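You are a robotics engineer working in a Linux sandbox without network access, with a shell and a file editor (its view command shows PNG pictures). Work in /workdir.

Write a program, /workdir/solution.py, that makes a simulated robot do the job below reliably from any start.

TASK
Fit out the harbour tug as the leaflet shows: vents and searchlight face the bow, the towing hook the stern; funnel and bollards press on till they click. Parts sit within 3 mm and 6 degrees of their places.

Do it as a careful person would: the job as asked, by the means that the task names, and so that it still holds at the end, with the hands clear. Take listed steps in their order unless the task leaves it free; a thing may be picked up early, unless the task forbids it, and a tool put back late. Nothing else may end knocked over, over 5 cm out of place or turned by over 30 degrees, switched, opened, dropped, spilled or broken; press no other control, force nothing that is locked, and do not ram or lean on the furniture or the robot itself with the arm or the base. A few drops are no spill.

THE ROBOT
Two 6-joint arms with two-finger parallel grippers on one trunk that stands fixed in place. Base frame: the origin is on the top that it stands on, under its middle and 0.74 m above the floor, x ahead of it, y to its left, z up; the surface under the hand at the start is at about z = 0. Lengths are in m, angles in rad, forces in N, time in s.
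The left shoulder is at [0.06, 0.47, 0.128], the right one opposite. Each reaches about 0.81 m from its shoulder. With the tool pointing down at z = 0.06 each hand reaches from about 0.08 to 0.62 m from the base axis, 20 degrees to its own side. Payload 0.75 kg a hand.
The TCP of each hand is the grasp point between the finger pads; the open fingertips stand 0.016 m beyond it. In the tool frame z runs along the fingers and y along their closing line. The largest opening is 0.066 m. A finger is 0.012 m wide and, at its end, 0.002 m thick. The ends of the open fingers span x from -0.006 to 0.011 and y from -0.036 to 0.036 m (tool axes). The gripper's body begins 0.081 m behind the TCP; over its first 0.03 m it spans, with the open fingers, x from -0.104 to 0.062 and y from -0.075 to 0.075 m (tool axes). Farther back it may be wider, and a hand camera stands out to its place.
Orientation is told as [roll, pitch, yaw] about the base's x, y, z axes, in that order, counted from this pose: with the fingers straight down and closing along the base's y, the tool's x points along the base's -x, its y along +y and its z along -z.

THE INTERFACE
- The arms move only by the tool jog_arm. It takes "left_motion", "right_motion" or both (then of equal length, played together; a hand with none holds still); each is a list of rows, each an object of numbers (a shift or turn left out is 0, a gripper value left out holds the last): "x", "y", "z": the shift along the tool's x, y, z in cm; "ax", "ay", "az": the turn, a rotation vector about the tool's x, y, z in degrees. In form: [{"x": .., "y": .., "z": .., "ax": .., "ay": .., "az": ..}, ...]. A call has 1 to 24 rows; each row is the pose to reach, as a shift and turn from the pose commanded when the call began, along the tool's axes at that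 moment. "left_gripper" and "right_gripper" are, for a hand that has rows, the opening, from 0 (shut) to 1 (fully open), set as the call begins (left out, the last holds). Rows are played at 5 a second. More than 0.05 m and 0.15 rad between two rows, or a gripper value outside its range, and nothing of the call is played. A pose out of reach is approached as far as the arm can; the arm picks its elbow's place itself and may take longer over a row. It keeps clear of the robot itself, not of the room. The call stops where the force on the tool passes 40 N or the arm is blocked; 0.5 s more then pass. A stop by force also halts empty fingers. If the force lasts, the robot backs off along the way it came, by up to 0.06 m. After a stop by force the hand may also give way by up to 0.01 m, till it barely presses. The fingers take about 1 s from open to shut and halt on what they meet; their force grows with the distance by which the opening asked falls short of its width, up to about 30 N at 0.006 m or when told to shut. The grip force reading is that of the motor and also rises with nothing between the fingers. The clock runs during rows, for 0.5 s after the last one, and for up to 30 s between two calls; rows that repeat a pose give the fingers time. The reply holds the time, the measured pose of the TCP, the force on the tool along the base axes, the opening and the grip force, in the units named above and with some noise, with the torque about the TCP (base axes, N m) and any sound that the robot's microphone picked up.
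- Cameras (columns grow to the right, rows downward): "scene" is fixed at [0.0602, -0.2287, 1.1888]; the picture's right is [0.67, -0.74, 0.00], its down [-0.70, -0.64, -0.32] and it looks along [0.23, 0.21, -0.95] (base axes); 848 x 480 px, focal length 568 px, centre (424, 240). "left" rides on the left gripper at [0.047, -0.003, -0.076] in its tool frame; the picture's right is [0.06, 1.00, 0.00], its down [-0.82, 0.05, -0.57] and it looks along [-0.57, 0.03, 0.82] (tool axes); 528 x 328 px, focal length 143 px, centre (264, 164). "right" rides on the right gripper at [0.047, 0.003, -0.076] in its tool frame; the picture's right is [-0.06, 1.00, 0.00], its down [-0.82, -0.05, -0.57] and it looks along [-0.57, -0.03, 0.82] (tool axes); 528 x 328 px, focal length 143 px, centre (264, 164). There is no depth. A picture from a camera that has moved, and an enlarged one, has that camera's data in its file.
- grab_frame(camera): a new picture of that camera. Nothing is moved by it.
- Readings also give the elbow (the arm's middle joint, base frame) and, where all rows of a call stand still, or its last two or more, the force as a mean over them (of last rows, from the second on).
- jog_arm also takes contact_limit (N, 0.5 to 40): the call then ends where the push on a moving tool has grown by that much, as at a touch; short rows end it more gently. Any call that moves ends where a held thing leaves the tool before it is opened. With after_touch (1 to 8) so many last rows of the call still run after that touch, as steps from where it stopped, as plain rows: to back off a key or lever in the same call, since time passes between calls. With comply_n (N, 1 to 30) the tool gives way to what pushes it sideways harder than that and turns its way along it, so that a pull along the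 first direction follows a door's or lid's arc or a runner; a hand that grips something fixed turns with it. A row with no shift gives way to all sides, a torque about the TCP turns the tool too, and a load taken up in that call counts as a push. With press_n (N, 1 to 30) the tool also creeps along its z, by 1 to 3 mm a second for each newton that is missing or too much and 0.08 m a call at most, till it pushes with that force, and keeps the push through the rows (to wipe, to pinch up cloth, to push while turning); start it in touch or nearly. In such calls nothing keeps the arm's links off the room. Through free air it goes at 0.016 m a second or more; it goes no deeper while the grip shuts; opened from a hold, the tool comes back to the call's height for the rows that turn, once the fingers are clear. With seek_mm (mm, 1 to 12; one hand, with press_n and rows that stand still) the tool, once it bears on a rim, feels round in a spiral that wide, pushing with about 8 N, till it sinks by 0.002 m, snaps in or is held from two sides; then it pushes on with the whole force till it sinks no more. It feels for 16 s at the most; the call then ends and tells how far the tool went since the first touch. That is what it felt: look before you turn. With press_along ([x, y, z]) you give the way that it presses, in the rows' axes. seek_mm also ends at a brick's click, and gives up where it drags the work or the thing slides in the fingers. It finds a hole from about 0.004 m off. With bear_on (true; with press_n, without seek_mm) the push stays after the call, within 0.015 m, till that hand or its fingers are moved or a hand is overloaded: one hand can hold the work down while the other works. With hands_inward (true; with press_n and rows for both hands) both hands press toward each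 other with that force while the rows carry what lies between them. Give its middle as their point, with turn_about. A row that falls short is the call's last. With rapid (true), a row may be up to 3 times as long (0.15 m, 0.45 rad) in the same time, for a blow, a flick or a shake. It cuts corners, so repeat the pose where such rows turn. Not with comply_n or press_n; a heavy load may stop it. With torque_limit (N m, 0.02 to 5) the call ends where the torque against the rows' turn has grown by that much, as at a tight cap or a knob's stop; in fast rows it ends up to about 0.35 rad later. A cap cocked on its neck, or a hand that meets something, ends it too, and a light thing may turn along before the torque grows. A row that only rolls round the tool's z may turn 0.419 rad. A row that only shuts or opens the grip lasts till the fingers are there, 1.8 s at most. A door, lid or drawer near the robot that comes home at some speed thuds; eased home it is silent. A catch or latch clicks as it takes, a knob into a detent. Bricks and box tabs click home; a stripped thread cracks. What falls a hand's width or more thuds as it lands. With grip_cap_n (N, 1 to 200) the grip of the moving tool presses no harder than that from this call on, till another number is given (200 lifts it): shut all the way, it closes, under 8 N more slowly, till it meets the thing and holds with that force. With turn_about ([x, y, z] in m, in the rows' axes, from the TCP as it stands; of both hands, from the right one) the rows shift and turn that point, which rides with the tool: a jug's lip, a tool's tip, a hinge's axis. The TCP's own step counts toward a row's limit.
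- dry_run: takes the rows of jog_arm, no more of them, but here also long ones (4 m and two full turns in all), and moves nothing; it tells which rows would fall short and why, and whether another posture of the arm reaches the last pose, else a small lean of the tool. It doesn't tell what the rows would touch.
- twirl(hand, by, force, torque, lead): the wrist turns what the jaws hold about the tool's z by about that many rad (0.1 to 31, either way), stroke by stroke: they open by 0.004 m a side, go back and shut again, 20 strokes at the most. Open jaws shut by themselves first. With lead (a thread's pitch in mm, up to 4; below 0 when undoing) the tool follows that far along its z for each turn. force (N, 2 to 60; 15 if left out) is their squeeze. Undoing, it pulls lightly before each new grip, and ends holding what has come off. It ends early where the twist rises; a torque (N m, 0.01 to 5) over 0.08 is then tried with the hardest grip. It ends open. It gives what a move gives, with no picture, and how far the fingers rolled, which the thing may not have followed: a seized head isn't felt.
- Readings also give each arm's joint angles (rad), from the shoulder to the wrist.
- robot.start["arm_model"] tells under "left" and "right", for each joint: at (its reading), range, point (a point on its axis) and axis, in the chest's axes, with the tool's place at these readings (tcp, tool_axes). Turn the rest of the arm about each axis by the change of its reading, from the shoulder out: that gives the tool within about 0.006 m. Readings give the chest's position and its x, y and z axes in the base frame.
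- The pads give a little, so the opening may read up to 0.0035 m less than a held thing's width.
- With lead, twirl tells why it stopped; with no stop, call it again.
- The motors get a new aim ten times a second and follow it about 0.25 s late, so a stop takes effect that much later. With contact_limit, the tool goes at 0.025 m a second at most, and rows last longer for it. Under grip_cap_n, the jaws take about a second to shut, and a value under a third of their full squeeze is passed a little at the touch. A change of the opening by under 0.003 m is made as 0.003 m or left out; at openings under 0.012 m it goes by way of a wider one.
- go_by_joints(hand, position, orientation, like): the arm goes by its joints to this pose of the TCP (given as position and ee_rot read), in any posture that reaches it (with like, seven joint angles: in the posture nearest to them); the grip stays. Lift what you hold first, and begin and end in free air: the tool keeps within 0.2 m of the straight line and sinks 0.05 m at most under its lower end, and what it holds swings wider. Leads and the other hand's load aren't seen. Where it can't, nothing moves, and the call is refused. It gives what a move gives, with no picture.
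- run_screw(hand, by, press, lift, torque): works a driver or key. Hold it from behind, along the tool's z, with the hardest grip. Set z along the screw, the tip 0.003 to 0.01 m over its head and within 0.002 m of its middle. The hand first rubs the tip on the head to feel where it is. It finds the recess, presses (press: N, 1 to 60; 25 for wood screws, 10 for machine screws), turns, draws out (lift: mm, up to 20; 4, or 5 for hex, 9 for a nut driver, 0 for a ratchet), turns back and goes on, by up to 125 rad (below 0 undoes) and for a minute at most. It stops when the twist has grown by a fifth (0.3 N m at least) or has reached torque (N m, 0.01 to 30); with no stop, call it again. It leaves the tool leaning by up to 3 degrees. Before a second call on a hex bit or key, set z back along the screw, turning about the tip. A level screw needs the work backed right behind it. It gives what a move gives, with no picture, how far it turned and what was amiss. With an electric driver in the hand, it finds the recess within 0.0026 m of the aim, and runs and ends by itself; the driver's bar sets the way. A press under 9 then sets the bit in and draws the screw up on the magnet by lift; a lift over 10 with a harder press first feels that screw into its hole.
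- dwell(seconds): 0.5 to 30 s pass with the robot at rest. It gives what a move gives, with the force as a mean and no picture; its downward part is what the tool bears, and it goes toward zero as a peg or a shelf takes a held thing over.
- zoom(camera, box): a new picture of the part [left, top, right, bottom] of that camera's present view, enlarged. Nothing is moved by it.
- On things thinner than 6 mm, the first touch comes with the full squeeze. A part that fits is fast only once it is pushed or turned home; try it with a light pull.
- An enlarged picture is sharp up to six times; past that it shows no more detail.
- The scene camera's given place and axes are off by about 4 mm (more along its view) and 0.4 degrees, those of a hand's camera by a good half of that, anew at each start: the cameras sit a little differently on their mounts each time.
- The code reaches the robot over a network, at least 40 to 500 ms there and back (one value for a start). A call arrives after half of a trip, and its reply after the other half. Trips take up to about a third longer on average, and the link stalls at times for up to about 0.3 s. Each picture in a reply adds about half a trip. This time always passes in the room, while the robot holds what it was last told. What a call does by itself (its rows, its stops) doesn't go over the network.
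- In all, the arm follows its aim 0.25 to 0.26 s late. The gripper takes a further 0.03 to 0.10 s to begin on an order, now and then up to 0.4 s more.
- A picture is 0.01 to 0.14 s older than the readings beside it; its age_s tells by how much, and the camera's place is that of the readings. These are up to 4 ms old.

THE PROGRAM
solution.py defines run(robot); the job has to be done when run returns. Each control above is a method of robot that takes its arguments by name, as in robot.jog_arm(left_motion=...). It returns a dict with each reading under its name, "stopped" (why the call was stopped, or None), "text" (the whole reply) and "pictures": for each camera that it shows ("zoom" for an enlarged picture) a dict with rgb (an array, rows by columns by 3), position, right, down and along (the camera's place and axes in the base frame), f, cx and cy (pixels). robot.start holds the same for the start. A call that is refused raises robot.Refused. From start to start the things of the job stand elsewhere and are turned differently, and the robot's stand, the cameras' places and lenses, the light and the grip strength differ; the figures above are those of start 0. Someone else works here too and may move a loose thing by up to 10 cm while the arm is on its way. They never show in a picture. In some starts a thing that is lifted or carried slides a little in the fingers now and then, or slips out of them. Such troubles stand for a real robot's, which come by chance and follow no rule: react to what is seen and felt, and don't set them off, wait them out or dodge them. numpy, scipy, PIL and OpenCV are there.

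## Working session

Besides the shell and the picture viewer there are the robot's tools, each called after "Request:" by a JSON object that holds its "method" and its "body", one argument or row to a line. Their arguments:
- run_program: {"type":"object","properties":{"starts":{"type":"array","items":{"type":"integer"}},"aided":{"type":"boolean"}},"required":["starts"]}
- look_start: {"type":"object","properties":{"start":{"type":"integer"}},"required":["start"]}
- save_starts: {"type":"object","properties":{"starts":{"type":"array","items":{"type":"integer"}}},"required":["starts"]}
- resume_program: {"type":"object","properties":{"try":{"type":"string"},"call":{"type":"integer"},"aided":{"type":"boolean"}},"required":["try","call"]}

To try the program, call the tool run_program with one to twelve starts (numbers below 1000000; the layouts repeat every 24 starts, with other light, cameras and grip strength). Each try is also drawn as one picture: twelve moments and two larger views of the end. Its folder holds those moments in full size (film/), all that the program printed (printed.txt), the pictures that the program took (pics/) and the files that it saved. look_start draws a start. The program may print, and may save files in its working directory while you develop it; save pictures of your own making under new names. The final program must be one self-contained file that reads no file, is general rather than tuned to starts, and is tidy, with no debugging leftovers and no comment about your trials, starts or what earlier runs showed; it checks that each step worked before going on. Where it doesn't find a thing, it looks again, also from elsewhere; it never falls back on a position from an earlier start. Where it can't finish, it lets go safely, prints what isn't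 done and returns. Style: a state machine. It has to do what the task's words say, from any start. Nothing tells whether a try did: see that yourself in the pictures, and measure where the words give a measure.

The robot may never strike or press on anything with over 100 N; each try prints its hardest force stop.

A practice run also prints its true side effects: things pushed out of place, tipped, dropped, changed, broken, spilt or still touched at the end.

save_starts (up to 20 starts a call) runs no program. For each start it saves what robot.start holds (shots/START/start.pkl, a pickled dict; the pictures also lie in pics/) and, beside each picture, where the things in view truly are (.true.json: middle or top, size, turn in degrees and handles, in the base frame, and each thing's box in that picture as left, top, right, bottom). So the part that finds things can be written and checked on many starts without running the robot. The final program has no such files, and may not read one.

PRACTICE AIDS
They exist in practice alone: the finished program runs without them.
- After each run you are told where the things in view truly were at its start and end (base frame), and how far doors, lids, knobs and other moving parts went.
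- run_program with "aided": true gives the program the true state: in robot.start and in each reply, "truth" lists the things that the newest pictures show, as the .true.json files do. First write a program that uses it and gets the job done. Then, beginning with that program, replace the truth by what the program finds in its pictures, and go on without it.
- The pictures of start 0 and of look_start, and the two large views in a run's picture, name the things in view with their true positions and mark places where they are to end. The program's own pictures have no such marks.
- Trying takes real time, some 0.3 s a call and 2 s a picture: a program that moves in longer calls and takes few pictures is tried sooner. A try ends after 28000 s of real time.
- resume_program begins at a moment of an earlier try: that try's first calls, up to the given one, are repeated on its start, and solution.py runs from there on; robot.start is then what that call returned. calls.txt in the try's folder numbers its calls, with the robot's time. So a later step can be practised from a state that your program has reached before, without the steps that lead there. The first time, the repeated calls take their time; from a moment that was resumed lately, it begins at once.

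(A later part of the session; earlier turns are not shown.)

```bash
cd /workdir && cat src/g_site.py src/h_moves.py src/i_find.py
```

```text
# ---------------------------------------------------------------- what stands where


def hand_points():
    """Points on the hand with shut fingers, the room that each needs, and the finger (+1, -1) that it rides on."""
    sets = [(np.r_[solid.skin(15 * MM)[0], solid.corners], 6 * MM, 0) for solid in HAND_BODY]
    for k, solid in enumerate(finger_solids(0.0)):
        pitch, room = ((3.2, 0.0), (6.0, 1.0), (11.0, 3.0))[k % 3]
        rim = np.linspace(solid.rings[0], np.roll(solid.rings[0], 1, 0), 4).reshape(-1, 3)
        sets.append((np.r_[solid.skin(pitch * MM)[0], rim], room * MM, 1 if k < 3 else -1))
    return [np.concatenate(column) for column in zip(*[
        (points, np.full(len(points), room), np.full(len(points), side)) for points, room, side in sets])]


HAND_POINTS, HAND_ROOM, HAND_SIDES = hand_points()
HAND_CORNERS = np.concatenate([solid.corners for solid in HAND_BODY[:3]])


def hand_at(opening):
    return HAND_POINTS + np.outer(HAND_SIDES, [0, opening / 2, 0])


def arm_solids(arm, q, opening):
    places, axes, tool = arm.chain.links(q)
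    placed = [(solid, tool) for solid in HAND_BODY + finger_solids(opening)]
    for start, end in (places[1:3], places[2:4]):
        along = unit(end - start)
        placed.append((LINK, frame(start, np.c_[np.cross(axes[1], along), axes[1], along])))
    return placed


def carried(poses, points):
    """Points of a moving frame at each of its poses, in one list."""
    return (points @ np.swapaxes(poses[:, :3, :3], 1, 2) + poses[:, None, :3, 3]).reshape(-1, 3)


class Thing:
    """A part of the kit; its pose is in the base frame, and cov is the doubt about it in its own."""

    def __init__(self, kind, pose, cov):
        self.kind, self.model, self.pose, self.cov = kind, kind.model, pose, cov
        self.slot, self.holder, self.grip = None, None, None
        self.sure, self.shown, self.seen, self.eyes = False, 1.0, None, []

    def fallen(self):
        return abs(self.pose[2, 2] - self.kind.usual[0][2, 2]) > 0.2

    def middle(self):
        return apply(self.pose, self.model.centre)

    def corners(self):
        return apply(self.pose, self.model.box)


class Site:
    """All that is known to stand on the table."""

    def __init__(self, rig):
        self.rig, self.things, self.greys = rig, [], {}
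        self.hull_start = self.leaflet = None
        self.standing, self.slots, self.unseen = standing_things(), kit_slots(), np.zeros((0, 3))

    def loose(self, kind=None):
        return [thing for thing in self.things if not thing.slot and not thing.holder and kind in (None, thing.kind)]

    def needed(self, kind):
        return sum(slot.kind is kind and not slot.thing for slot in self.slots)

    def wanted(self):
        """The kinds of part that are still to be fitted."""
        return list(dict.fromkeys(slot.kind for slot in self.slots if not slot.thing))

    def missing(self):
        return [kind for kind in self.wanted() if len(self.loose(kind)) < self.needed(kind)]

    def occupied(self, fit):
        """Whether a fitted part would stand inside something known."""
        return (Cover(self.solids()).distance(apply(fit.pose, fit.kind.model.points), MM) < -1.5 * MM).mean() > 0.1

    def add(self, thing):
        """Lists a part, in place of one that was only glimpsed if that makes too many."""
        glimpsed = [old for old in self.loose(thing.kind) if old.shown < 0.6]
        if glimpsed and thing.kind not in self.missing():
            self.things.remove(min(glimpsed, key=lambda old: old.shown))
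        self.things.append(thing)

    def place_of(self, slot):
        return (slot.bearer.thing.pose if slot.bearer else self.hull()) @ slot.place

    def hull(self):
        return self.hull_start @ from_twist(self.rig.errors.of("hull"))

    def solids(self, but=()):
        """Everything that stands about, except the things or models named."""
        placed = list(self.standing)
        if self.hull_start is not None and HULL not in but:
            placed += HULL.placed(self.hull())
        if self.leaflet is not None and LEAFLET not in but:
            placed += LEAFLET.placed(self.leaflet)
        for thing in self.things:
            if thing not in but and not thing.holder:
                placed += thing.model.placed(thing.pose)
        return placed

    def view(self, shot, but=()):
        """The picture as a view that knows what blocks its sight, except the things or models named."""
        blockers = self.solids(but)
        for arm, posture in shot.postures.items():
            blockers += arm_solids(arm, *posture)
        if shot.arm:
            tool, load = shot.tool(), shot.arm.load
            blockers += [(solid, tool) for solid in finger_solids(shot.opening)]
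            if load and load not in but:
                blockers += load.model.placed(tool @ load.grip)
        return shot.view.put(shot.pose(), blockers)

    def find_hull(self, shot):
        """Looks for the planked deck all over the table."""
        view = self.view(shot, [HULL])
        x, y = np.meshgrid(np.arange(0, 0.7, 0.004), np.arange(-0.5, 0.5, 0.004), indexing="ij")
        at = view.project(np.stack([x, y, np.full_like(x, DECK * MM)], -1)).astype(np.float32)
        plan = cv2.remap(view.image, at, None, cv2.INTER_LINEAR) + 1
        tint = np.log(plan / np.median(plan[plan.min(2) > 2], 0))
        warm = ((tint[..., 0] - tint[..., 2] > 0.35) & (tint[..., 0] > 0)).astype(np.uint8)
        _, labels, stats, _ = cv2.connectedComponentsWithStats(cv2.morphologyEx(warm, cv2.MORPH_OPEN, np.ones((3, 3))))
        fits = []
        for label in np.argsort(-stats[1:, cv2.CC_STAT_AREA])[:3] + 1:
            patch = np.c_[x[labels == label], y[labels == label]]
            keel = np.linalg.eigh(np.cov(patch.T))[1][:, 1]
            fits += [locate(HULL, view, frame([*patch.mean(0), 0], rot_z(heading(way))),
                            spread([15, 15, 1], [0.1, 0.1, 4]), 3) for way in (keel, -keel)]
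        best = max(fits, key=lambda fit: fit.support, default=None)
        if best and best.support > 0.55:
            self.hull_start = frame([*best.pose[:2, 3], 0], rot_z(heading(best.pose[:3, 0])))
            self.learn_from_hull(shot)
        return self.hull_start is not None

    def find_leaflet(self, shot):
        view = self.view(shot, [LEAFLET])
        fits = []
        for x in np.arange(0.45, 0.7, 0.06):
            for y in np.arange(-0.3, 0.31, 0.1):
                for yaw in (-0.2, 0.0, 0.2):
                    T = frame([x, y, 0], rot_z(yaw))
                    fits += guesses(LEAFLET, view, T, spread([15, 24, 0.1], [0.01, 0.01, 2.6]), 1500, 1)[0]
        fits = [locate(LEAFLET, view, T, spread([10, 10, 3], [0.3, 0.5, 1.5]), 3, 1500)
                for _, T in sorted(fits, key=lambda found: -found[0])[:8]]
        best = max(fits, key=lambda fit: fit.support * min(fit.count, 150) ** 0.5, default=None)
        if best and best.support > 0.6:
            self.leaflet = frame([*best.pose[:2, 3], 0], rot_z(heading(best.pose[:3, 0])))

    def learn_from_hull(self, shot):
        """Corrects the estimate of the robot's errors by where a picture shows the hull, and gives that pose."""
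        errors, T = self.rig.errors, self.hull()
        reach = shot.reach(T)
        reach[:, Errors.BLOCKS["hull"]] = np.eye(6)
        doubt = reach @ errors.cov @ reach.T + shot.wobble(T)
        fit = locate(HULL, self.view(shot, [HULL]), T, doubt)
        if fit.support > 0.55 and fit.count > 60:
            shown = inverse(shot.pose()) @ fit.pose
            errors.learn(reach, doubt, to_twist(inverse(T) @ fit.pose), fit.cov)
            for thing in self.things:
                if thing.slot:
                    thing.pose = self.hull() @ inverse(T) @ thing.pose
            return shot.pose() @ shown
        return None

    def learn_from_fingers(self, shot):
        """Corrects the estimate of a camera's mount by where its picture shows the fingers."""
        errors, T = self.rig.errors, shot.tool()
        reach = np.zeros((6, len(errors.values)))
        reach[:, Errors.BLOCKS[shot.camera]][:, -6:] = -adjoint(shot.arm.lens())
        doubt = reach @ errors.cov @ reach.T + spread(0.3, 0.1)
        fit = locate(finger_model(shot.opening), shot.view.put(shot.pose()), T, doubt)
        if fit.support > 0.5:
            errors.learn(reach, doubt, to_twist(inverse(T) @ fit.pose), fit.cov)
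        return fit


class Room:
    """Tells how much room an arm has among the things that stand about."""

    def __init__(self, solids):
        self.cover = Cover(solids)

    def for_points(self, points, most=0.02, floor=True):
        distance = self.cover.distance(points, most)
        return np.minimum(distance, points[:, 2]) if floor else distance

    def for_hand(self, tools, opening, most=0.012, floor=True):
        """The least room for the hand at each of the tool's poses."""
        distance = self.for_points(carried(tools, hand_at(opening)), most + HAND_ROOM.max(), floor)
        return np.minimum((distance.reshape(len(tools), -1) - HAND_ROOM).min(1), most)

    def for_load(self, poses, model, most=0.012, floor=True):
        return self.for_points(carried(poses, model.points[::3]), most, floor).reshape(len(poses), -1).min(1)

    def for_links(self, arm, path, most=0.012):
        """The least room that the forearm and the upper arm have, and that they leave the hand, at each posture."""
        places, _, tools = arm.chain.links(path)
        upper, fore = np.linspace(places[:, 1], places[:, 2], 11), np.linspace(places[:, 2], places[:, 3], 11)
        points = np.r_[upper[6:], fore]
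        room = self.for_points(points.reshape(-1, 3), most + 0.04).reshape(len(points), -1).min(0) - 0.04
        hand = carried(tools, HAND_CORNERS).reshape(len(path), -1, 1, 3)
        for link, radius in ((upper, 0.045), (fore[:-1], 0.028)):
            room = np.minimum(room, np.linalg.norm(hand - link.swapaxes(0, 1)[:, None], axis=-1).min((1, 2)) - radius)
        return room

    def along(self, arm, path, opening, most=0.012):
        """The least room for the arm and its load at each posture."""
        tools = arm.chain.pose(path)
        room = np.minimum(self.for_hand(tools, opening, most), self.for_links(arm, path, most))
        if arm.load:
            room = np.minimum(room, self.for_load(tools @ arm.load.grip, arm.load.model, most))
        return room

    def route(self, arm, start, end, opening, wanted):
        """Joint angles of a way that arches, with the wanted room, over what lies between two postures, or None."""
        ends = np.array([start, end])
        rooms, places = self.along(arm, ends, opening, wanted), arm.chain.pose(ends)[:, :3, 3]

        def leg(a, b):
            path = np.linspace(a, b, int(np.abs(b - a) @ [25, 25, 18, 9, 9, 5]) + 2)
            away = np.linalg.norm(arm.chain.pose(path)[:, None, :3, 3] - places, axis=2)
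            needed = np.minimum((rooms + 10 * wanted * away).min(1), wanted) - 2 * MM
            return path if a is b or (self.along(arm, path, opening, wanted) > needed).all() else None

        def ways_up(q, height):
            legs = (leg(q, arm.chain.raised(q, height, drawn_in)) for drawn_in in (0.0, None, 0.7))
            return [path for path in legs if path is not None]

        if np.linalg.norm(places[0, :2] - places[1, :2]) < 0.08 and leg(start, end) is not None:
            return leg(start, end)[1:]
        for height in (0.13, 0.17, 0.21, 0.25, 0.3, 0.36):
            for up, down in itertools.product(ways_up(start, height), ways_up(end, height)):
                across = leg(up[-1], down[-1])
                if across is not None:
                    return np.r_[up[1:], across[1:], down[-2::-1]]
        return None

# ---------------------------------------------------------------- getting about and looking

SIGHT = unit([-0.2, 0.0, 1.0])
CLEAR_OF_FINGERS = (np.array([264, 93]), 0.57)


def tool_at(position, yaw, pitch=0.0):
    return frame(position, rot_z(yaw) @ rot_y(pitch) @ DOWNWARD)


def parked(arm):
    return arm.chain.solve(tool_at([0.25, np.sign(arm.chain.base[1, 3]) * 0.5, 0.35], 0))[0]


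def effort(start, ends):
    """Roughly the seconds that the way from one posture to others takes."""
    return (np.abs(ends - start) * [2.5, 2.5, 2.0, 1.4, 1.4, 1.4]).max(-1)


def route(site, arm, posture, opening=None):
    room = Room(site.solids())
    for wanted in (0.02, 0.012, 0.006):
        path = room.route(arm, arm.joints(), posture, max(opening or 0, arm.opening()), wanted)
        if path is not None:
            return path
    return None


def travel(site, arm, posture, opening=None):
    """Takes an arm through free air to a posture, with the other arm out of its way."""
    for other in site.rig.arms.values():
        if other is not arm and not np.array_equal(posture, parked(arm)):
            park(site, other)
    path = route(site, arm, posture, opening)
    if path is None:
        raise Trouble("there is no free way")
    stopped = arm.follow(path, opening=opening)
    if stopped:
        raise Trouble(stopped)


def park(site, arm):
    if np.abs(arm.joints() - parked(arm)).max() > 0.2:
        travel(site, arm, parked(arm))


def viewpoints(site, arm, eye, target, spins=np.arange(12) * np.pi / 6):
    """The postures that hold the camera at the eye with the target in view, the nearest first."""
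    def basis(sight):
        across = unit(np.cross(sight, [1, 0.01, 0]))
        return np.c_[np.cross(across, sight), across, sight]
    axes = basis(unit(target - eye)) @ spin(2, spins) @ basis(SIGHT).T
    postures, slack = arm.chain.solve(frames(eye - axes @ arm.lens()[:3, 3], axes))
    postures = postures[slack > 0.02]
    if len(postures):
        postures = postures[Room(site.solids()).along(arm, postures, FULL_OPENING, 0.02) > 0.015]
    return postures[np.argsort(effort(arm.joints(), postures))]


def calibrate(site, arm):
    """Looks at the hull in several postures, which shows how the arm's readings are off."""
    site.learn_from_fingers(site.rig.zoom(arm.side, np.array([264, 160]), 0.45))
    end = np.sign(apply(inverse(site.hull()), arm.chain.base[:3, 3])[0])
    for along, twist, pitch, distance in ((0.15, 0, 0, 0.22), (0.1, 2.2, 0.3, 0.19), (0.05, 0.6, -0.3, 0.21),
                                          (0.12, -1.8, 0.2, 0.18)):
        target = apply(site.hull(), [end * along, 0, DECK * MM])
        tool = tool_at(target, heading(target - arm.chain.base[:3, 3]) + end * twist, pitch)
        posture, slack = arm.chain.solve(tool @ frame(-arm.lens()[:3, 3] - distance * SIGHT))
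        if slack > 0:
            travel(site, arm, posture)
            site.learn_from_hull(site.rig.zoom(arm.side, *CLEAR_OF_FINGERS))

# ---------------------------------------------------------------- finding parts in pictures

WORK_AREA = np.array([[-0.065, -0.56], [0.68, 0.56]])


def on_table(points):
    return ((points[..., :2] > WORK_AREA[0]) & (points[..., :2] < WORK_AREA[1])).all(-1)


def level_doubt(T, shift, height, tilt, turn):
    """The covariance of a pose from deviations (mm, degrees) along and about the base's axes."""
    carry = adjoint(frame(axes=T[:3, :3].T))
    return carry @ spread([shift, shift, height], [tilt, tilt, turn]) @ carry.T


def swept(points, shifts):
    """The x, y and z of the points after each of the shifts."""
    return np.float32(points.T.copy())[:, None] + np.float32(shifts.T.copy())[:, :, None]


class Spot:
    """A place where a picture shows something unknown: a convex outline at the height of a low part."""

    def __init__(self, outline):
        self.outline, self.middle = outline, (outline.min(0) + outline.max(0)) / 2
        self.radius = np.linalg.norm(outline - self.middle, axis=1).max()


class Search:
    """Tells parts from the bare table in one picture; but names the known things that are to be looked for too."""

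    def __init__(self, site, shot, but=()):
        self.site, self.shot, self.but, self.likenesses = site, shot, list(but), {}
        self.refresh()
        enough = self.free.mean() > 0.1
        if enough or shot.camera not in site.greys:
            pixels = self.view.image[(self.free > 0) | (not enough)][::7]
            dull = np.ptp(pixels, axis=1) / (pixels.mean(1) + 1)
            site.greys[shot.camera] = np.median(pixels[dull <= np.percentile(dull, 55)], 0)
        tint = np.log((self.view.image + 10) / (site.greys[shot.camera] + 10))
        self.tint = np.stack([tint[..., 0] - tint[..., 1], tint[..., 2] - tint[..., 1], tint.mean(2)])
        self.bare = np.maximum(self.likeness((0, 0, -0.1)), 0.3)

    def refresh(self):
        """Works out anew where the picture shows the table, as far as the known things go."""
        self.view = self.site.view(self.shot, self.but)
        pixels = np.stack(np.meshgrid(*[np.arange(1.5, size, 4) for size in self.view.shape]), -1)
        ground = self.view.on_level(pixels, 0.0)
        free = (np.abs(ground[..., :2] - WORK_AREA.mean(0)) < np.ptp(WORK_AREA, axis=0) / 2 + 0.03).all(-1)
        free[free] = ~self.view.blockers.hides(ground[free], self.view.pose[:3, 3], 2 * MM)
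        self.free = cv2.resize(free.astype(np.uint8), tuple(self.view.shape), interpolation=cv2.INTER_NEAREST)

    def likeness(self, colour):
        if colour not in self.likenesses:
            (red, blue, light), depth = self.tint, float(np.hypot(*colour[:2]))
            share = np.clip((red * colour[0] + blue * colour[1]) / (depth ** 2 + 1e-6), 0.55, 1.2)
            off = ((red - share * colour[0]) ** 2 + (blue - share * colour[1]) ** 2) / (0.06 + 0.1 * depth) ** 2
            self.likenesses[colour] = np.exp(-0.5 * (off + (light - colour[2]) ** 2 / (0.4 + 0.4 * min(depth, 0.5)) ** 2))
        return self.likenesses[colour]

    def hints(self, names):
        """For each colour, how much more each pixel is like it than like the table."""
        return np.array([self.likeness(COLOURS[name]) - self.bare for name in names])

    def scale(self, point):
        """Pixels to the metre at a point."""
        return self.view.f / max((point - self.view.pose[:3, 3]) @ self.view.pose[:3, 2], 0.03)

    def spots(self):
        """The places on the table where there are edges or colours that nothing known accounts for."""
        sharp = self.view.edge_field(1).max(0) > 50
        odd = (np.hypot(self.tint[0], self.tint[1]) > 0.25) | (self.tint[2] > 0.35)
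        marks = (sharp | odd) * cv2.erode(self.free, np.ones((3, 3)))
        _, labels, stats, _ = cv2.connectedComponentsWithStats(cv2.morphologyEx(marks, cv2.MORPH_CLOSE, np.ones((5, 5))))
        spots = []
        for label in np.nonzero(stats[1:, cv2.CC_STAT_AREA] > 12)[0] + 1:
            pixels = cv2.convexHull(np.argwhere(labels == label)[:, ::-1].astype(np.float32))[:, 0]
            spot = Spot(self.view.on_level(pixels, 0.012))
            if on_table(spot.middle) and min(cv2.minAreaRect(pixels)[1]) > 4 * MM * self.scale(spot.middle):
                spot.marks = stats[label, cv2.CC_STAT_AREA] / self.scale(spot.middle) ** 2
                spots.append(spot)
        return sorted(spots, key=lambda spot: -spot.marks)

    def spot_of(self, thing):
        corners = thing.corners()
        corners[:, 2] = np.minimum(corners[:, 2], 0.05)
        return Spot(self.view.on_level(self.view.project(corners), 0.012))

    def judge(self, kind, fit):
        """Adds to a fit how well the colours agree, how much of the part shows, and what it explains in all."""
        eye = apply(inverse(fit.pose), self.view.pose[:3, 3])
        points, colours = kind.model.surface(eye)
        points = apply(fit.pose, points)
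        seen = self.view.sees(points)
        fit.kind, fit.shown, fit.tinted, fit.score = kind, seen.mean(), 0.0, 0.0
        if seen.any():
            names, which = np.unique(colours[seen], return_inverse=True)
            local = apply(inverse(self.view.pose), points[seen]).T
            fit.tinted = self.view.look_up(np.array([self.likeness(COLOURS[name]) for name in names]), which, local).mean()
            hint = self.view.look_up(self.hints(names), which, local).mean()
            fit.score = (fit.support - 0.35 + 0.6 * hint) * fit.count * 3.0 / self.scale(fit.pose[:3, 3]) / MM
        return fit

    def confirm(self, kind, T, cov):
        """Fits a part near a pose."""
        return self.judge(kind, locate(kind.model, self.view, T, cov + self.shot.doubt(T), 3.0, 1500))

    def guesses(self, kind, rest, spot):
        """The likeliest poses of a part that lies in a certain way at a spot."""
        view, model, scale = self.view, kind.model, self.scale(spot.middle)
        radius = np.linalg.norm(apply(rest, model.points)[:, :2], axis=1).max()
        step = max(radius / 9, 1.3 / scale, spot.radius / 25, 1.3 * MM)
        span = np.arange(0, spot.radius + 0.6 * radius, step)
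        shifts = np.stack(np.meshgrid(*[np.r_[-span[:0:-1], span]] * 2, [0.0]), -1).reshape(-1, 3)
        centre = view.on_level(view.project(spot.middle), min(apply(rest, model.centre)[2], 0.025)) * [1, 1, 0]
        period = 2 * np.pi / (kind.turns if abs(rest[2, 2]) > 0.99 else 1)
        names = sorted(set(model.colours) - {""})
        layers = self.hints(names) * self.free
        into_view = inverse(view.pose)
        shifts = shifts @ view.pose[:3, :3]

        def colour_scores(layers, T, shifts, most):
            points, colours = model.surface(apply(inverse(T), view.pose[:3, 3]))
            some = slice(None, None, len(points) // most + 1)
            return view.look_up(layers, np.searchsorted(names, colours[some]), swept(apply(into_view @ T, points[some]), shifts)).mean(1)

        inside = cv2.fillConvexPoly(np.zeros_like(self.free), cv2.convexHull(np.int32(view.project(spot.outline))), 1)
        likely = (layers + self.bare) * (inside & self.free)
        rough = np.max([colour_scores(likely, frame(centre, rot_z(yaw)) @ rest, shifts, 25)
                        for yaw in np.arange(0, period, np.pi / 4)], 0)
        if rough.max() < 0.15:
            return []
        shifts = shifts[np.argsort(-rough)[:250]]
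        first = shifts[:30].mean(0)
        centre, shifts = centre + view.pose[:3, :3] @ first, shifts - first
        blur = 2 * int(0.8 * step * scale + 0.5) + 1
        field = (view.edge_field(blur) - 35) * (self.free > 0)
        found = []
        for yaw in np.arange(0, period - 1e-6, period / np.ceil(period / min(1.8 * step / radius, 0.27))):
            T = frame(centre, rot_z(yaw)) @ rest
            trace = view.outline(model, T, max(3.0, radius * scale / 9), blocked=False)
            edges = view.look_up(field, trace.directions(), swept(apply(trace.local, trace.points), shifts))
            scores = edges @ trace.shares() / 100 + 0.6 * colour_scores(layers, T, shifts, 50)
            found.append((scores.max(), yaw, shifted(T, view.pose[:3, :3] @ shifts[scores.argmax()])))
        peaks = [entry for before, entry, after in zip(found[-1:] + found, found, found[1:] + found[:1])
                 if entry[0] >= max(before[0], after[0], 0.05)]
        return [(score, T) for score, _, T in peaks]

    def recognise(self, kinds, spot, any_way=False):
        """The fits of parts at a spot, the best first."""
        fits = []
        for kind in kinds:
            found = [entry for rest in (kind.rests if any_way else kind.usual) for entry in self.guesses(kind, rest, spot)]
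            found.sort(key=lambda entry: -entry[0])
            fits += [self.confirm(kind, T, level_doubt(T, 2, 0.3, 0.3, 6)) for score, T in found[:4] if score > 0.6 * found[0][0]]
        return sorted(fits, key=lambda fit: -fit.score)


def alike(kind, A, B):
    """Whether two poses of a part are much the same, but for its equal turns."""
    turn = min(gap(A, B @ equal)[1] for equal in kind.equals)
    return turn < 0.5 and np.linalg.norm(apply(A, kind.model.centre) - apply(B, kind.model.centre)) < 0.4 * kind.model.size.max()


def plain(fit):
    return fit.support > 0.55 and fit.tinted > 0.25 and fit.shown > 0.6


def likely(fit):
    return fit.support > 0.5 and fit.tinted > 0.25 and fit.score > 20


def take_stock(site, shot, any_way=False):
    """Brings the list of loose parts in line with a picture."""
    search, doubted = Search(site, shot), []
    for thing in site.loose():
        if search.view.frames(thing.corners()).all():
            search.view = site.view(shot, [thing])
            fit = search.confirm(thing.kind, thing.pose, thing.cov)
            if thing.sure and likely(fit):
                if shot.arm and plain(fit):
                    thing.pose, thing.seen = fit.pose, shot.number
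            elif fit.shown > min(thing.shown, 0.6):
                site.things.remove(thing)
                doubted.append(thing)
    tried = []
    while True:
        search.refresh()
        spots = [search.spot_of(thing) for thing in doubted]
        spots = [spot for spot in search.spots() + spots if search.view.frames(spot.middle[None], 25).all()
                 and all(np.linalg.norm(spot.middle - middle) > 0.006 for middle in tried)]
        if not spots or len(tried) > 12:
            return
        tried.append(spots[0].middle)
        fits = search.recognise(site.wanted(), spots[0], any_way or any(thing.fallen() for thing in doubted))
        fits = [fit for fit in fits if likely(fit) and not site.occupied(fit)]
        if fits and (plain(fits[0]) or fits[0].kind in site.missing()):
            best = fits[0]
            rival = max((fit.score for fit in fits if fit.kind is not best.kind or not alike(best.kind, fit.pose, best.pose)), default=0)
            thing = Thing(best.kind, best.pose, level_doubt(best.pose, 2, 0.5, 0.4, 3))
            former = [old for old in doubted if old.kind is best.kind and np.linalg.norm(old.middle() - thing.middle()) < 0.04]
            doubted = [old for old in doubted if old not in former]
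            thing.shown, thing.seen, thing.eyes = best.shown, shot.number, sum((old.eyes for old in former), [])
            thing.sure = bool(shot.arm) and plain(best) and rival < 0.86 * best.score
            site.add(thing)


def scan(site, camera, any_way=False):
    """Looks over the table with one camera, and more closely at whatever is unknown or unsure."""
    rig = site.rig
    wide = Search(site, rig.shoot(camera))
    eye, framed = wide.view.pose[:3, 3], []
    clear = wide.view.sees(site.unseen, 0.012, 20) & (np.linalg.norm(site.unseen - eye, axis=1) < wide.view.f / 380)
    site.unseen = site.unseen[~clear]
    spots = [spot for spot in wide.spots() if site.missing() and wide.scale(spot.middle) > 300]
    if camera in rig.arms:
        spots += [wide.spot_of(thing) for thing in site.loose() if not thing.sure and unit(eye - thing.middle())[2] > 0.8
                  and site.view(wide.shot, [thing]).sees(apply(thing.pose, thing.model.points[::9])).mean() > 0.5]
    for spot in spots:
        if not any(view.frames(spot.outline, 25).all() for view in framed):
            shot = rig.shoot(camera, np.r_[spot.outline, spot.outline + 0.015 * UP], 0.025, 6.0)
            take_stock(site, shot, any_way)
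            framed.append(shot.sight())


def table_points(site):
    """Points all over the bare table, a little above it."""
    grid = np.stack(np.meshgrid(*[np.arange(low + 0.02, high - 0.04, 0.02) for low, high in WORK_AREA.T], [0.01]), -1).reshape(-1, 3)
    if site.leaflet is not None:
        local = apply(inverse(site.leaflet), grid)
        grid = grid[(local[:, 0] < 0) | (np.abs(local[:, 1]) > 0.21)]
    return grid[Cover(site.solids()).distance(grid, 0.02) > 0.008]


def look_at(site, points, distance, but=(), earlier=()):
    """Takes a hand's camera to where it has a good view of the points, unlike the earlier ones; tells the arm."""
    middle, cover = (points.min(0) + points.max(0)) / 2, Cover(site.solids(but))
    ways = [rot_z(turn + lean) @ rot_y(lean) @ UP for lean in (0.1, 0.35, 0.6, 0.85) for turn in np.arange(6) * np.pi / 3]
    merits = [(~cover.hides(points, middle + distance * way)).mean() - 0.6 * (1 - way[2])
              - 0.5 * sum(unit(eye - middle) @ way > 0.93 for eye in earlier) for way in ways]
    for k in np.argsort(merits)[::-1]:
        choices = [(effort(arm.joints(), posture) + 8 * np.linalg.norm(middle - arm.chain.base[:3, 3]), arm, posture)
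                   for arm in site.rig.arms.values() if not arm.load
                   for posture in viewpoints(site, arm, middle + distance * ways[k], middle)[:1]]
        for _, arm, posture in sorted(choices, key=lambda choice: choice[0]):
            if route(site, arm, posture, FULL_OPENING) is not None:
                travel(site, arm, posture, FULL_OPENING)
                return arm
    return None
```

```bash
cd /workdir && cat src/j_plan.py src/k_job.py
```

```text
# ---------------------------------------------------------------- choosing grasps

LEAST_ROOM = 1.2 * MM
SPARE_OPENINGS = (14 * MM, 9 * MM, 5.5 * MM)


def strain(arm, tools):
    """How awkward tool poses are for an arm; infinite where it can't take them."""
    higher = tools.copy()
    higher[..., 2, 3] += 0.035
    slack = np.minimum(arm.chain.solve(tools)[1], arm.chain.solve(higher)[1])
    lean = np.arccos(np.clip(-tools[..., 2, 2], -1, 1))
    lowest = (tools[..., 2, :3] @ HAND_CORNERS.T).min(-1) + tools[..., 2, 3]
    cost = 0.6 * lean + 2 * lean ** 2 + 8 * np.maximum(0.25 - slack, 0)
    return np.where((slack > 0.02) & (lean < 95 * DEG) & (lowest > 0.008), cost, np.inf)


def tightness(room):
    return (max(6 * MM - room, 0) / (3 * MM)) ** 2


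class Access:
    """How a hand gets at a part: the tool's pose, the opening, and shifts that lead away empty and loaded."""

    def __init__(self, arm, tool, opening, empty, loaded, cost):
        self.arm, self.tool, self.opening, self.empty, self.loaded, self.cost = arm, tool, opening, empty, loaded, cost


class Stance:
    """A pose in which a part is to be taken or left; it is seated if it fits into something there."""

    def __init__(self, room, kind, pose, seated=False):
        self.room, self.kind, self.pose, self.seated, self.known = room, kind, pose, seated, {}

    def own_room(self, tools, opening):
        points = carried(inverse(self.pose) @ tools, hand_at(opening))
        return (self.kind.model.cover.distance(points, 0.02).reshape(len(tools), -1) - 0.5 * HAND_ROOM).min(1)

    def reachable(self, arm, tool, shifts):
        tools = frames(tool[:3, 3] + shifts, tool[:3, :3])
        postures, slack = arm.chain.solve(tools)
        return tools, np.where(slack > 0, self.room.for_links(arm, postures), -1)

    def way_empty(self, arm, tool, opening, width):
        """The shift that frees the open hand, to where it has room to open fully, and the least room on the way."""
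        best = (LEAST_ROOM, None)
        for way in (-tool[:3, 2], UP, unit(UP - tool[:3, 2]))[:3 if tool[2, 2] > -0.99 else 1]:
            for length in (0.045, 0.07, 0.1, 0.13):
                tools, links = self.reachable(arm, tool, np.outer(np.linspace(0, length, 9)[1:], way))
                if min(self.room.for_hand(tools[-1:], FULL_OPENING)[0], self.own_room(tools[-1:], width)[0]) > 0.008:
                    room = min(links.min(), self.room.for_hand(tools, opening).min(), self.own_room(tools, opening).min() + 3 * MM)
                    best = max(best, (room, length * way), key=lambda entry: entry[0])
                    break
            if best[0] > 5 * MM:
                break
        return best

    def way_loaded(self, arm, tool, width):
        """The shifts that lift the part clear, sideways first if it lies under something."""
        sideways = [[reach * rot_z(turn)[:, 0] + 3 * MM * UP] for reach in (0.012, 0.025, 0.045)
                    for turn in np.arange(8) * np.pi / 4]
        least = min(self.room.for_load(self.pose[None], self.kind.model, floor=False)[0], 2.5 * MM) - 0.5 * MM
        for first in [[]] + sideways * (not self.seated):
            corners = [0 * UP] + first + [sum(first) + (self.kind.entry * self.seated + 0.025) * UP]
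            probes = corners + [corners[-1] + 0.06 * UP]
            shifts = np.concatenate([np.linspace(a, b, 5)[1:] for a, b in zip(probes, probes[1:])])
            if not self.seated and self.room.for_load(frames(self.pose[:3, 3] + shifts, self.pose[:3, :3]),
                                                      self.kind.model, floor=False).min() < least:
                continue
            tools, links = self.reachable(arm, tool, shifts[:-2])
            if min(links.min(), self.room.for_hand(tools, width).min()) > LEAST_ROOM:
                return corners[1:]
        return None

    def access(self, arm, tool, width):
        """The best way for a hand to get at the part with a grasp, or None."""
        openings = sorted({min(max(width + spare, 0.013), FULL_OPENING) for spare in SPARE_OPENINGS}, reverse=True)
        best, loaded = None, None
        if self.own_room(tool[None], width + 3.2 * MM)[0] < 0 or self.room.for_hand(tool[None], openings[-1])[0] < LEAST_ROOM:
            return None
        for opening in openings:
            cost = (openings[0] - opening) / (8 * MM)
            room = self.room.for_hand(tool[None], opening)[0]
            if room < LEAST_ROOM or best and best.cost <= cost + tightness(room):
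                continue
            on_the_way, empty = self.way_empty(arm, tool, opening, width)
            loaded = loaded or empty is not None and self.way_loaded(arm, tool, width)
            cost += tightness(min(room, on_the_way)) + 2 * (len(loaded or ()) > 1)
            if loaded and empty is not None and (not best or cost < best.cost):
                best = Access(arm, tool, opening, empty, loaded, cost)
        return best

    def best_access(self, arm, tools, width, key=None):
        """The best access with any of some tool poses."""
        if key is None or (arm, key) not in self.known:
            strains, best = strain(arm, tools), None
            for k in np.argsort(strains)[:np.isfinite(strains).sum()]:
                if best and best.cost <= strains[k] + 0.3:
                    break
                access = self.access(arm, tools[k], width)
                if access:
                    access.cost += strains[k]
                    best = access if not best or access.cost < best.cost else best
            self.known[arm, key] = best
        return self.known[arm, key]

    def strains(self, arm):
        """For each grasp that heads a family, the least strain of any grasp in it."""
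        if arm not in self.known:
            self.known[arm] = np.full(len(self.kind.grasps), np.inf)
            np.minimum.at(self.known[arm], self.kind.families, strain(arm, self.pose @ self.kind.grasps))
        return self.known[arm]

    def family_access(self, arm, family):
        return self.best_access(arm, self.pose @ self.kind.grasps[self.kind.families == family], self.kind.widths[family], family)


class Move:
    """One pick and place with a grasp of a certain family."""

    def __init__(self, source, target, family, take, leave):
        self.source, self.target, self.take, self.leave = source, target, take, leave
        self.arm, self.width = take.arm, source.kind.widths[family]
        self.cost = source.kind.costs[family] + take.cost + leave.cost


def best_move(arms, source, target, limit=np.inf, tries=60):
    """The cheapest move between two stances that costs less than the limit, or None."""
    bounds = np.array([source.strains(arm) + target.strains(arm) + source.kind.costs for arm in arms])
    best = None
    for index in np.argsort(bounds, axis=None)[:tries]:
        arm, family = arms[index // bounds.shape[1]], index % bounds.shape[1]
        if bounds.flat[index] >= (best.cost - 0.3 if best else limit):
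            break
        take = source.family_access(arm, family)
        leave = take and target.family_access(arm, family)
        move = leave and Move(source, target, family, take, leave)
        if move and move.cost < (best.cost if best else limit):
            best = move
    return best


def workable(arms, stance, count=12, tries=150):
    """Some arms and families of grasps that can get at a stance, with their costs, the cheapest first."""
    bounds = np.array([stance.strains(arm) + stance.kind.costs for arm in arms])
    found = []
    for index in np.argsort(bounds, axis=None)[:min(tries, np.isfinite(bounds).sum())]:
        arm, family = arms[index // bounds.shape[1]], index % bounds.shape[1]
        access = stance.family_access(arm, family)
        if access:
            found.append((access.cost + stance.kind.costs[family], arm, family))
        if len(found) >= count:
            break
    return sorted(found, key=lambda entry: entry[0])


def free_poses(room, thing, rests):
    """Poses on the open table in which a part could be left, and what speaks against each."""
    spots = np.stack(np.meshgrid(np.arange(0.03, 0.53, 0.035), np.arange(-0.42, 0.43, 0.035), [0.012]), -1).reshape(-1, 3)
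    poses, costs = [], []
    for rest in rests:
        radius = np.linalg.norm(apply(rest, thing.model.points)[:, :2], axis=1).max()
        spare = np.min([room.cover.distance(spots + z * UP, radius + 0.06) for z in (0, 0.06)], 0) - radius
        for spot, left in zip(spots[spare > 0.012], spare[spare > 0.012]):
            turns = spin(2, np.arange(12) * np.pi / 6 / (thing.kind.turns if abs(rest[2, 2]) > 0.99 else 1))
            poses.append(frames(spot * [1, 1, 0], turns) @ rest)
            costs.append(np.full(12, 30 * (0.06 - left) + np.linalg.norm(spot - thing.middle())))
    return np.concatenate(poses), np.concatenate(costs)


def least_strain(kind, poses, holds):
    """For each pose of a part, the least cost of any of the holds there."""
    return np.min([cost + strain(arm, poses[:, None] @ kind.grasps[kind.families == family][None, ::1 + kind.turns // 12]).min(1)
                   for cost, arm, family in holds], 0)


def move_by_stages(arms, thing, source, target, limit):
    """The first of two moves that take a part to its target by way of the table, and their cost together."""
    kind = thing.kind
    takes, leaves = workable(arms, source), workable(arms, target, 6)
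    if not takes or not leaves:
        return None, limit
    rests = [rest for rest in kind.rests if rest[2, 2] > -0.2 and not (kind.clicks and rest[2, 2] > 0.9)]
    poses, bounds = free_poses(source.room, thing, rests if thing.fallen() else kind.usual)
    bounds = bounds + least_strain(kind, poses, takes) + least_strain(kind, poses, leaves)
    best = None
    for k in np.argsort(bounds)[:6]:
        if bounds[k] < limit - 0.3:
            stage = Stance(source.room, kind, poses[k])
            second = best_move(arms, stage, target, limit)
            first = second and best_move(arms, source, stage, limit - second.cost, 150)
            if first:
                best, limit = first, first.cost + second.cost
    return best, limit


def move_aside(arms, thing, source):
    """A move that takes a part to a free place, as upright as it can be turned."""
    takes = workable(arms, source, 30)
    for rest in sorted(thing.kind.rests, key=lambda rest: -rest[2, 2]) if takes else ():
        poses, bounds = free_poses(source.room, thing, [rest])
        poses, bounds = poses[np.argsort(bounds)[:600]], np.sort(bounds)[:600]
        bounds = bounds + least_strain(thing.kind, poses, takes)
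        for k in np.argsort(bounds)[:min(4, np.isfinite(bounds).sum())]:
            move = best_move(arms, source, Stance(source.room, thing.kind, poses[k]), tries=150)
            if move:
                return move
    return None


def plan(site, thing, slot):
    """The next move that brings a part toward a slot, and what it costs to get there."""
    arms, room = list(site.rig.arms.values()), Room(site.solids([thing]))
    source, target = Stance(room, thing.kind, thing.pose), Stance(room, thing.kind, site.place_of(slot), True)
    direct = best_move(arms, source, target, tries=150)
    staging = 3.0
    if direct and direct.cost < staging + 5 * thing.kind.clicks:
        return direct, direct.cost
    staged, cost = move_by_stages(arms, thing, source, target, direct.cost - staging if direct else np.inf)
    return staged or direct, cost + staging

# ---------------------------------------------------------------- handling a part

PAD = frame([PAD_MIDDLE * MM, 0, 12 * MM])


def in_tool(grip, shift, turn):
    """The covariance of a held part's pose from deviations (mm, degrees) along and about the axes at the pads."""
    carry = adjoint(inverse(grip) @ PAD)
    return carry @ spread(shift, turn) @ carry.T


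def go(arm, target, pace=0.02, **options):
    stopped = arm.slide(target, pace, **options)
    if stopped:
        raise Trouble(stopped)


def ease_to(arm, target, within, tries=4):
    """Takes the tool straight to a pose, and corrects what it misses by along the base's axes."""
    for _ in range(tries):
        go(arm, target, 0.012)
        if (np.abs(arm.pose()[:3, 3] - target[:3, 3]) < np.array(within) * MM).all():
            break


def go_above(site, access, shift, opening=None):
    travel(site, access.arm, access.arm.chain.solve(shifted(access.tool, shift))[0], opening)


def grasp(arm, access, thing, width):
    """Closes the fingers on a part; tells whether they hold it."""
    arm.set_fingers(access.opening)
    go(arm, shifted(access.tool, 0.012 * unit(access.empty)))
    ease_to(arm, access.tool, (1.5, 1.5, 1.2), 3)
    planned, reached = inverse(access.tool) @ thing.pose, arm.pose()
    arm.set_fingers(0.0)
    missed = to_twist(inverse(access.tool @ PAD) @ reached @ PAD) * [1, 0, 1, 0, 1, 0]
    thing.grip = PAD @ inverse(from_twist(missed)) @ inverse(PAD) @ planned
    return abs(arm.opening() - width + 0.001) < 0.004


def study_grip(site, arm):
    """Finds in a picture how the part sits in the fingers; gives the fit, or None if it can't be made out."""
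    thing = arm.load
    shot = site.rig.shoot(arm.side, apply(arm.pose() @ thing.grip, thing.model.box), 0.012)
    search, T = Search(site, shot, [thing]), shot.tool() @ thing.grip
    near, far = (search.judge(thing.kind, locate(thing.model, search.view, T, in_tool(thing.grip, *doubt), 3.0, 3000))
                 for doubt in (((0.7, 0.4, 0.7), (1.0, 1.5, 1.0)), ((3.0, 0.6, 3.0), (2.0, 9.0, 2.0))))
    fit = far if far.score > 1.12 * near.score + 3 else near
    if fit.support < 0.4:
        return None
    thing.grip = inverse(shot.tool()) @ fit.pose
    return fit


def study_seat(site, arm, slot):
    """Where a picture shows a slot to be."""
    shot = site.rig.zoom(arm.side, np.array([264, 110]), 0.67)
    hull = site.learn_from_hull(shot)
    if slot.bearer:
        bearer = slot.bearer.thing
        shot = site.rig.shoot(arm.side, bearer.corners(), 0.008)
        fit = Search(site, shot, [bearer]).confirm(bearer.kind, bearer.pose, bearer.cov)
        if fit.support > 0.5:
            bearer.pose = fit.pose
    elif hull is not None:
        return hull @ slot.place
    return site.place_of(slot)


def bear_down(arm, target, force, pace=0.01, **options):
    """Lowers the tool toward a pose and pushes down with a force; tells how far above the pose it stays."""
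    path = arm.straight(arm.pose(), target)
    if path is None:
        raise Trouble("the way leaves the arm's reach")
    arm.follow(np.r_[path, path[-1:]], pace, push=-force * UP, **options)
    return arm.pose()[2, 3] - target[2, 3]


def insert(arm, seat, entry):
    """Lowers the held part into its seat, trying a little to the sides where it meets a rim; tells if it sank."""
    tool = seat @ inverse(arm.load.grip)
    offsets = [0 * UP] * 2 + [radius * MM * rot_z(turn)[:, 0] for radius, count in ((1.6, 5), (3.0, 7))
                              for turn in np.arange(count) * 4 * np.pi / count]
    for offset in offsets:
        aimed = shifted(tool, offset)
        ease_to(arm, shifted(aimed, (entry + 2.5 * MM) * UP), (0.7, 0.7, 1.5), 3)
        left = bear_down(arm, shifted(aimed, 0.3 * entry * UP), 3.0) + 0.3 * entry
        if left < entry - 2.2 * MM:
            here = arm.pose()
            return bear_down(arm, frame([*here[:2, 3], tool[2, 3]], here[:3, :3]), 6.0)
    return None


class Job:
    """The state machine: each state does one step, checks it, and gives the next state."""

    def __init__(self, robot):
        self.rig = Rig(robot)
        self.site = Site(self.rig)
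        self.arms = list(self.rig.arms.values())
        self.slot = self.thing = self.move = self.leave = None

    def wake(self):
        for arm in self.arms:
            arm.take_up()
        for arm in self.arms:
            park(self.site, arm)
        return self.find_hull

    def find_hull(self):
        site = self.site
        shot = self.rig.shoot("scene")
        if not site.find_hull(shot):
            raise Trouble("the hull is not to be seen")
        site.find_leaflet(shot)
        site.learn_from_hull(self.rig.shoot("scene", apply(site.hull(), HULL.box), 0.03))
        for arm in self.arms:
            calibrate(site, arm)
            park(site, arm)
        site.find_leaflet(shot)
        return self.survey

    def survey(self):
        site = self.site
        for arm in self.arms:
            park(site, arm)
        site.unseen = table_points(site)
        scan(site, "scene")
        return self.inspect

    def inspect(self):
        site = self.site
        unsure = [thing for thing in site.loose() if not thing.sure and len(thing.eyes) < 3]
        if unsure:
            thing = min(unsure, key=lambda thing: min(np.linalg.norm(thing.middle() - arm.pose()[:3, 3]) for arm in self.arms))
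            arm = look_at(site, apply(thing.pose, thing.model.points[::5]), 0.19 + 0.05 * bool(site.missing()), [thing], thing.eyes)
            thing.eyes.append(self.rig.eye(arm.side if arm else "scene")[:3, 3])
        elif site.missing() and len(site.unseen):
            near = np.linalg.norm(site.unseen[:, None] - site.unseen, axis=2) < 0.07
            best = np.argmax(near.sum(1) / (0.3 + np.linalg.norm(site.unseen - site.hull()[:3, 3], axis=1)) ** 4)
            arm = look_at(site, site.unseen[near[best]], 0.25)
            site.unseen = site.unseen[np.linalg.norm(site.unseen - site.unseen[best], axis=1) > 0.03]
        else:
            return self.choose
        if arm:
            scan(site, arm.side)
        return self.inspect

    def choose(self):
        site = self.site
        step = min((slot.step for slot in site.slots if not slot.thing), default=None)
        if step is None:
            return None
        best = (np.inf,)
        for slot in [slot for slot in site.slots if slot.step == step and not slot.thing]:
            for thing in site.loose(slot.kind):
                if best[0] > 3.0:
                    move, cost = plan(site, thing, slot)
                    best = min(best, (cost, slot, thing, move), key=lambda entry: entry[0])
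        if best[0] == np.inf:
            raise Trouble("no part of this step can be got at")
        _, self.slot, self.thing, self.move = best
        return self.approach

    def approach(self):
        site, thing, move = self.site, self.thing, self.move
        go_above(site, move.take, move.take.empty, FULL_OPENING)
        grip = inverse(move.take.tool) @ thing.pose
        shot = self.rig.shoot(move.arm.side, thing.corners(), 0.03)
        take_stock(site, shot)
        if thing.seen != shot.number:
            fit = Search(site, shot, [thing]).confirm(thing.kind, thing.pose, thing.cov)
            if thing not in site.things or not likely(fit):
                thing.sure = False
                return self.survey if site.missing() else self.inspect
            thing.pose = fit.pose
        take = Stance(Room(site.solids([thing])), thing.kind, thing.pose).best_access(
            move.arm, (thing.pose @ inverse(grip))[None], move.width)
        if not take:
            return self.choose
        shift, turn = gap(shifted(take.tool, take.empty), shifted(move.take.tool, move.take.empty))
        move.take = take
        return self.approach if shift > 0.012 or turn > 0.12 else self.pick

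    def pick(self):
        thing, arm, take = self.thing, self.move.arm, self.move.take
        go(arm, shifted(take.tool, take.empty))
        if not grasp(arm, take, thing, self.move.width):
            arm.set_fingers(take.opening)
            go(arm, shifted(take.tool, take.empty))
            thing.sure, thing.eyes = False, []
            return self.inspect
        thing.holder, arm.load = arm, thing
        for shift in take.loaded:
            go(arm, shifted(take.tool, shift))
        return self.carry

    def carry(self):
        site, thing, arm, target = self.site, self.thing, self.move.arm, self.move.target
        self.leave = target.best_access(arm, target.pose @ thing.kind.equals @ inverse(thing.grip), self.move.width)
        if not self.leave:
            raise Trouble("the part can't be left with this grip")
        self.turn = inverse(target.pose) @ self.leave.tool @ thing.grip
        go_above(site, self.leave, self.leave.loaded[-1])
        return self.fit if target.seated else self.set_down

    def set_down(self):
        thing, arm = self.thing, self.move.arm
        study_grip(self.site, arm)
        tool = self.move.target.pose @ self.turn @ inverse(thing.grip)
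        go(arm, shifted(tool, 0.008 * UP))
        bear_down(arm, tool, 1.0, 0.006)
        self.let_go()
        return self.choose

    def fit(self):
        site, thing, arm = self.site, self.thing, self.move.arm
        study_grip(site, arm)
        seat = study_seat(site, arm, self.slot) @ self.turn
        left = insert(arm, seat, thing.kind.entry)
        if left is None:
            raise Trouble("the part finds no seat")
        if thing.kind.clicks:
            here = arm.pose()
            bear_down(arm, shifted(here, -left * UP), 28.0)
            arm.slide(arm.pose())
        thing.slot, self.slot.thing = self.slot, thing
        self.let_go()
        thing.pose, thing.cov = seat, level_doubt(seat, 0.4, 0.3, 0.3, 0.7)
        return self.verify

    def let_go(self):
        thing, arm = self.thing, self.move.arm
        thing.pose, thing.holder, arm.load = arm.pose() @ thing.grip, None, None
        arm.set_fingers(self.leave.opening)
        go(arm, shifted(arm.pose(), self.leave.empty))

    def verify(self):
        site, thing, arm = self.site, self.thing, self.move.arm
        arm.set_fingers(FULL_OPENING)
        shot = self.rig.shoot(arm.side, thing.corners(), 0.012)
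        fit = Search(site, shot, [thing]).confirm(thing.kind, thing.pose, level_doubt(thing.pose, 0.6, 2.5, 2, 3))
        return self.choose


def run(robot):
    state = Job(robot).wake
    while state:
        state = state()
```

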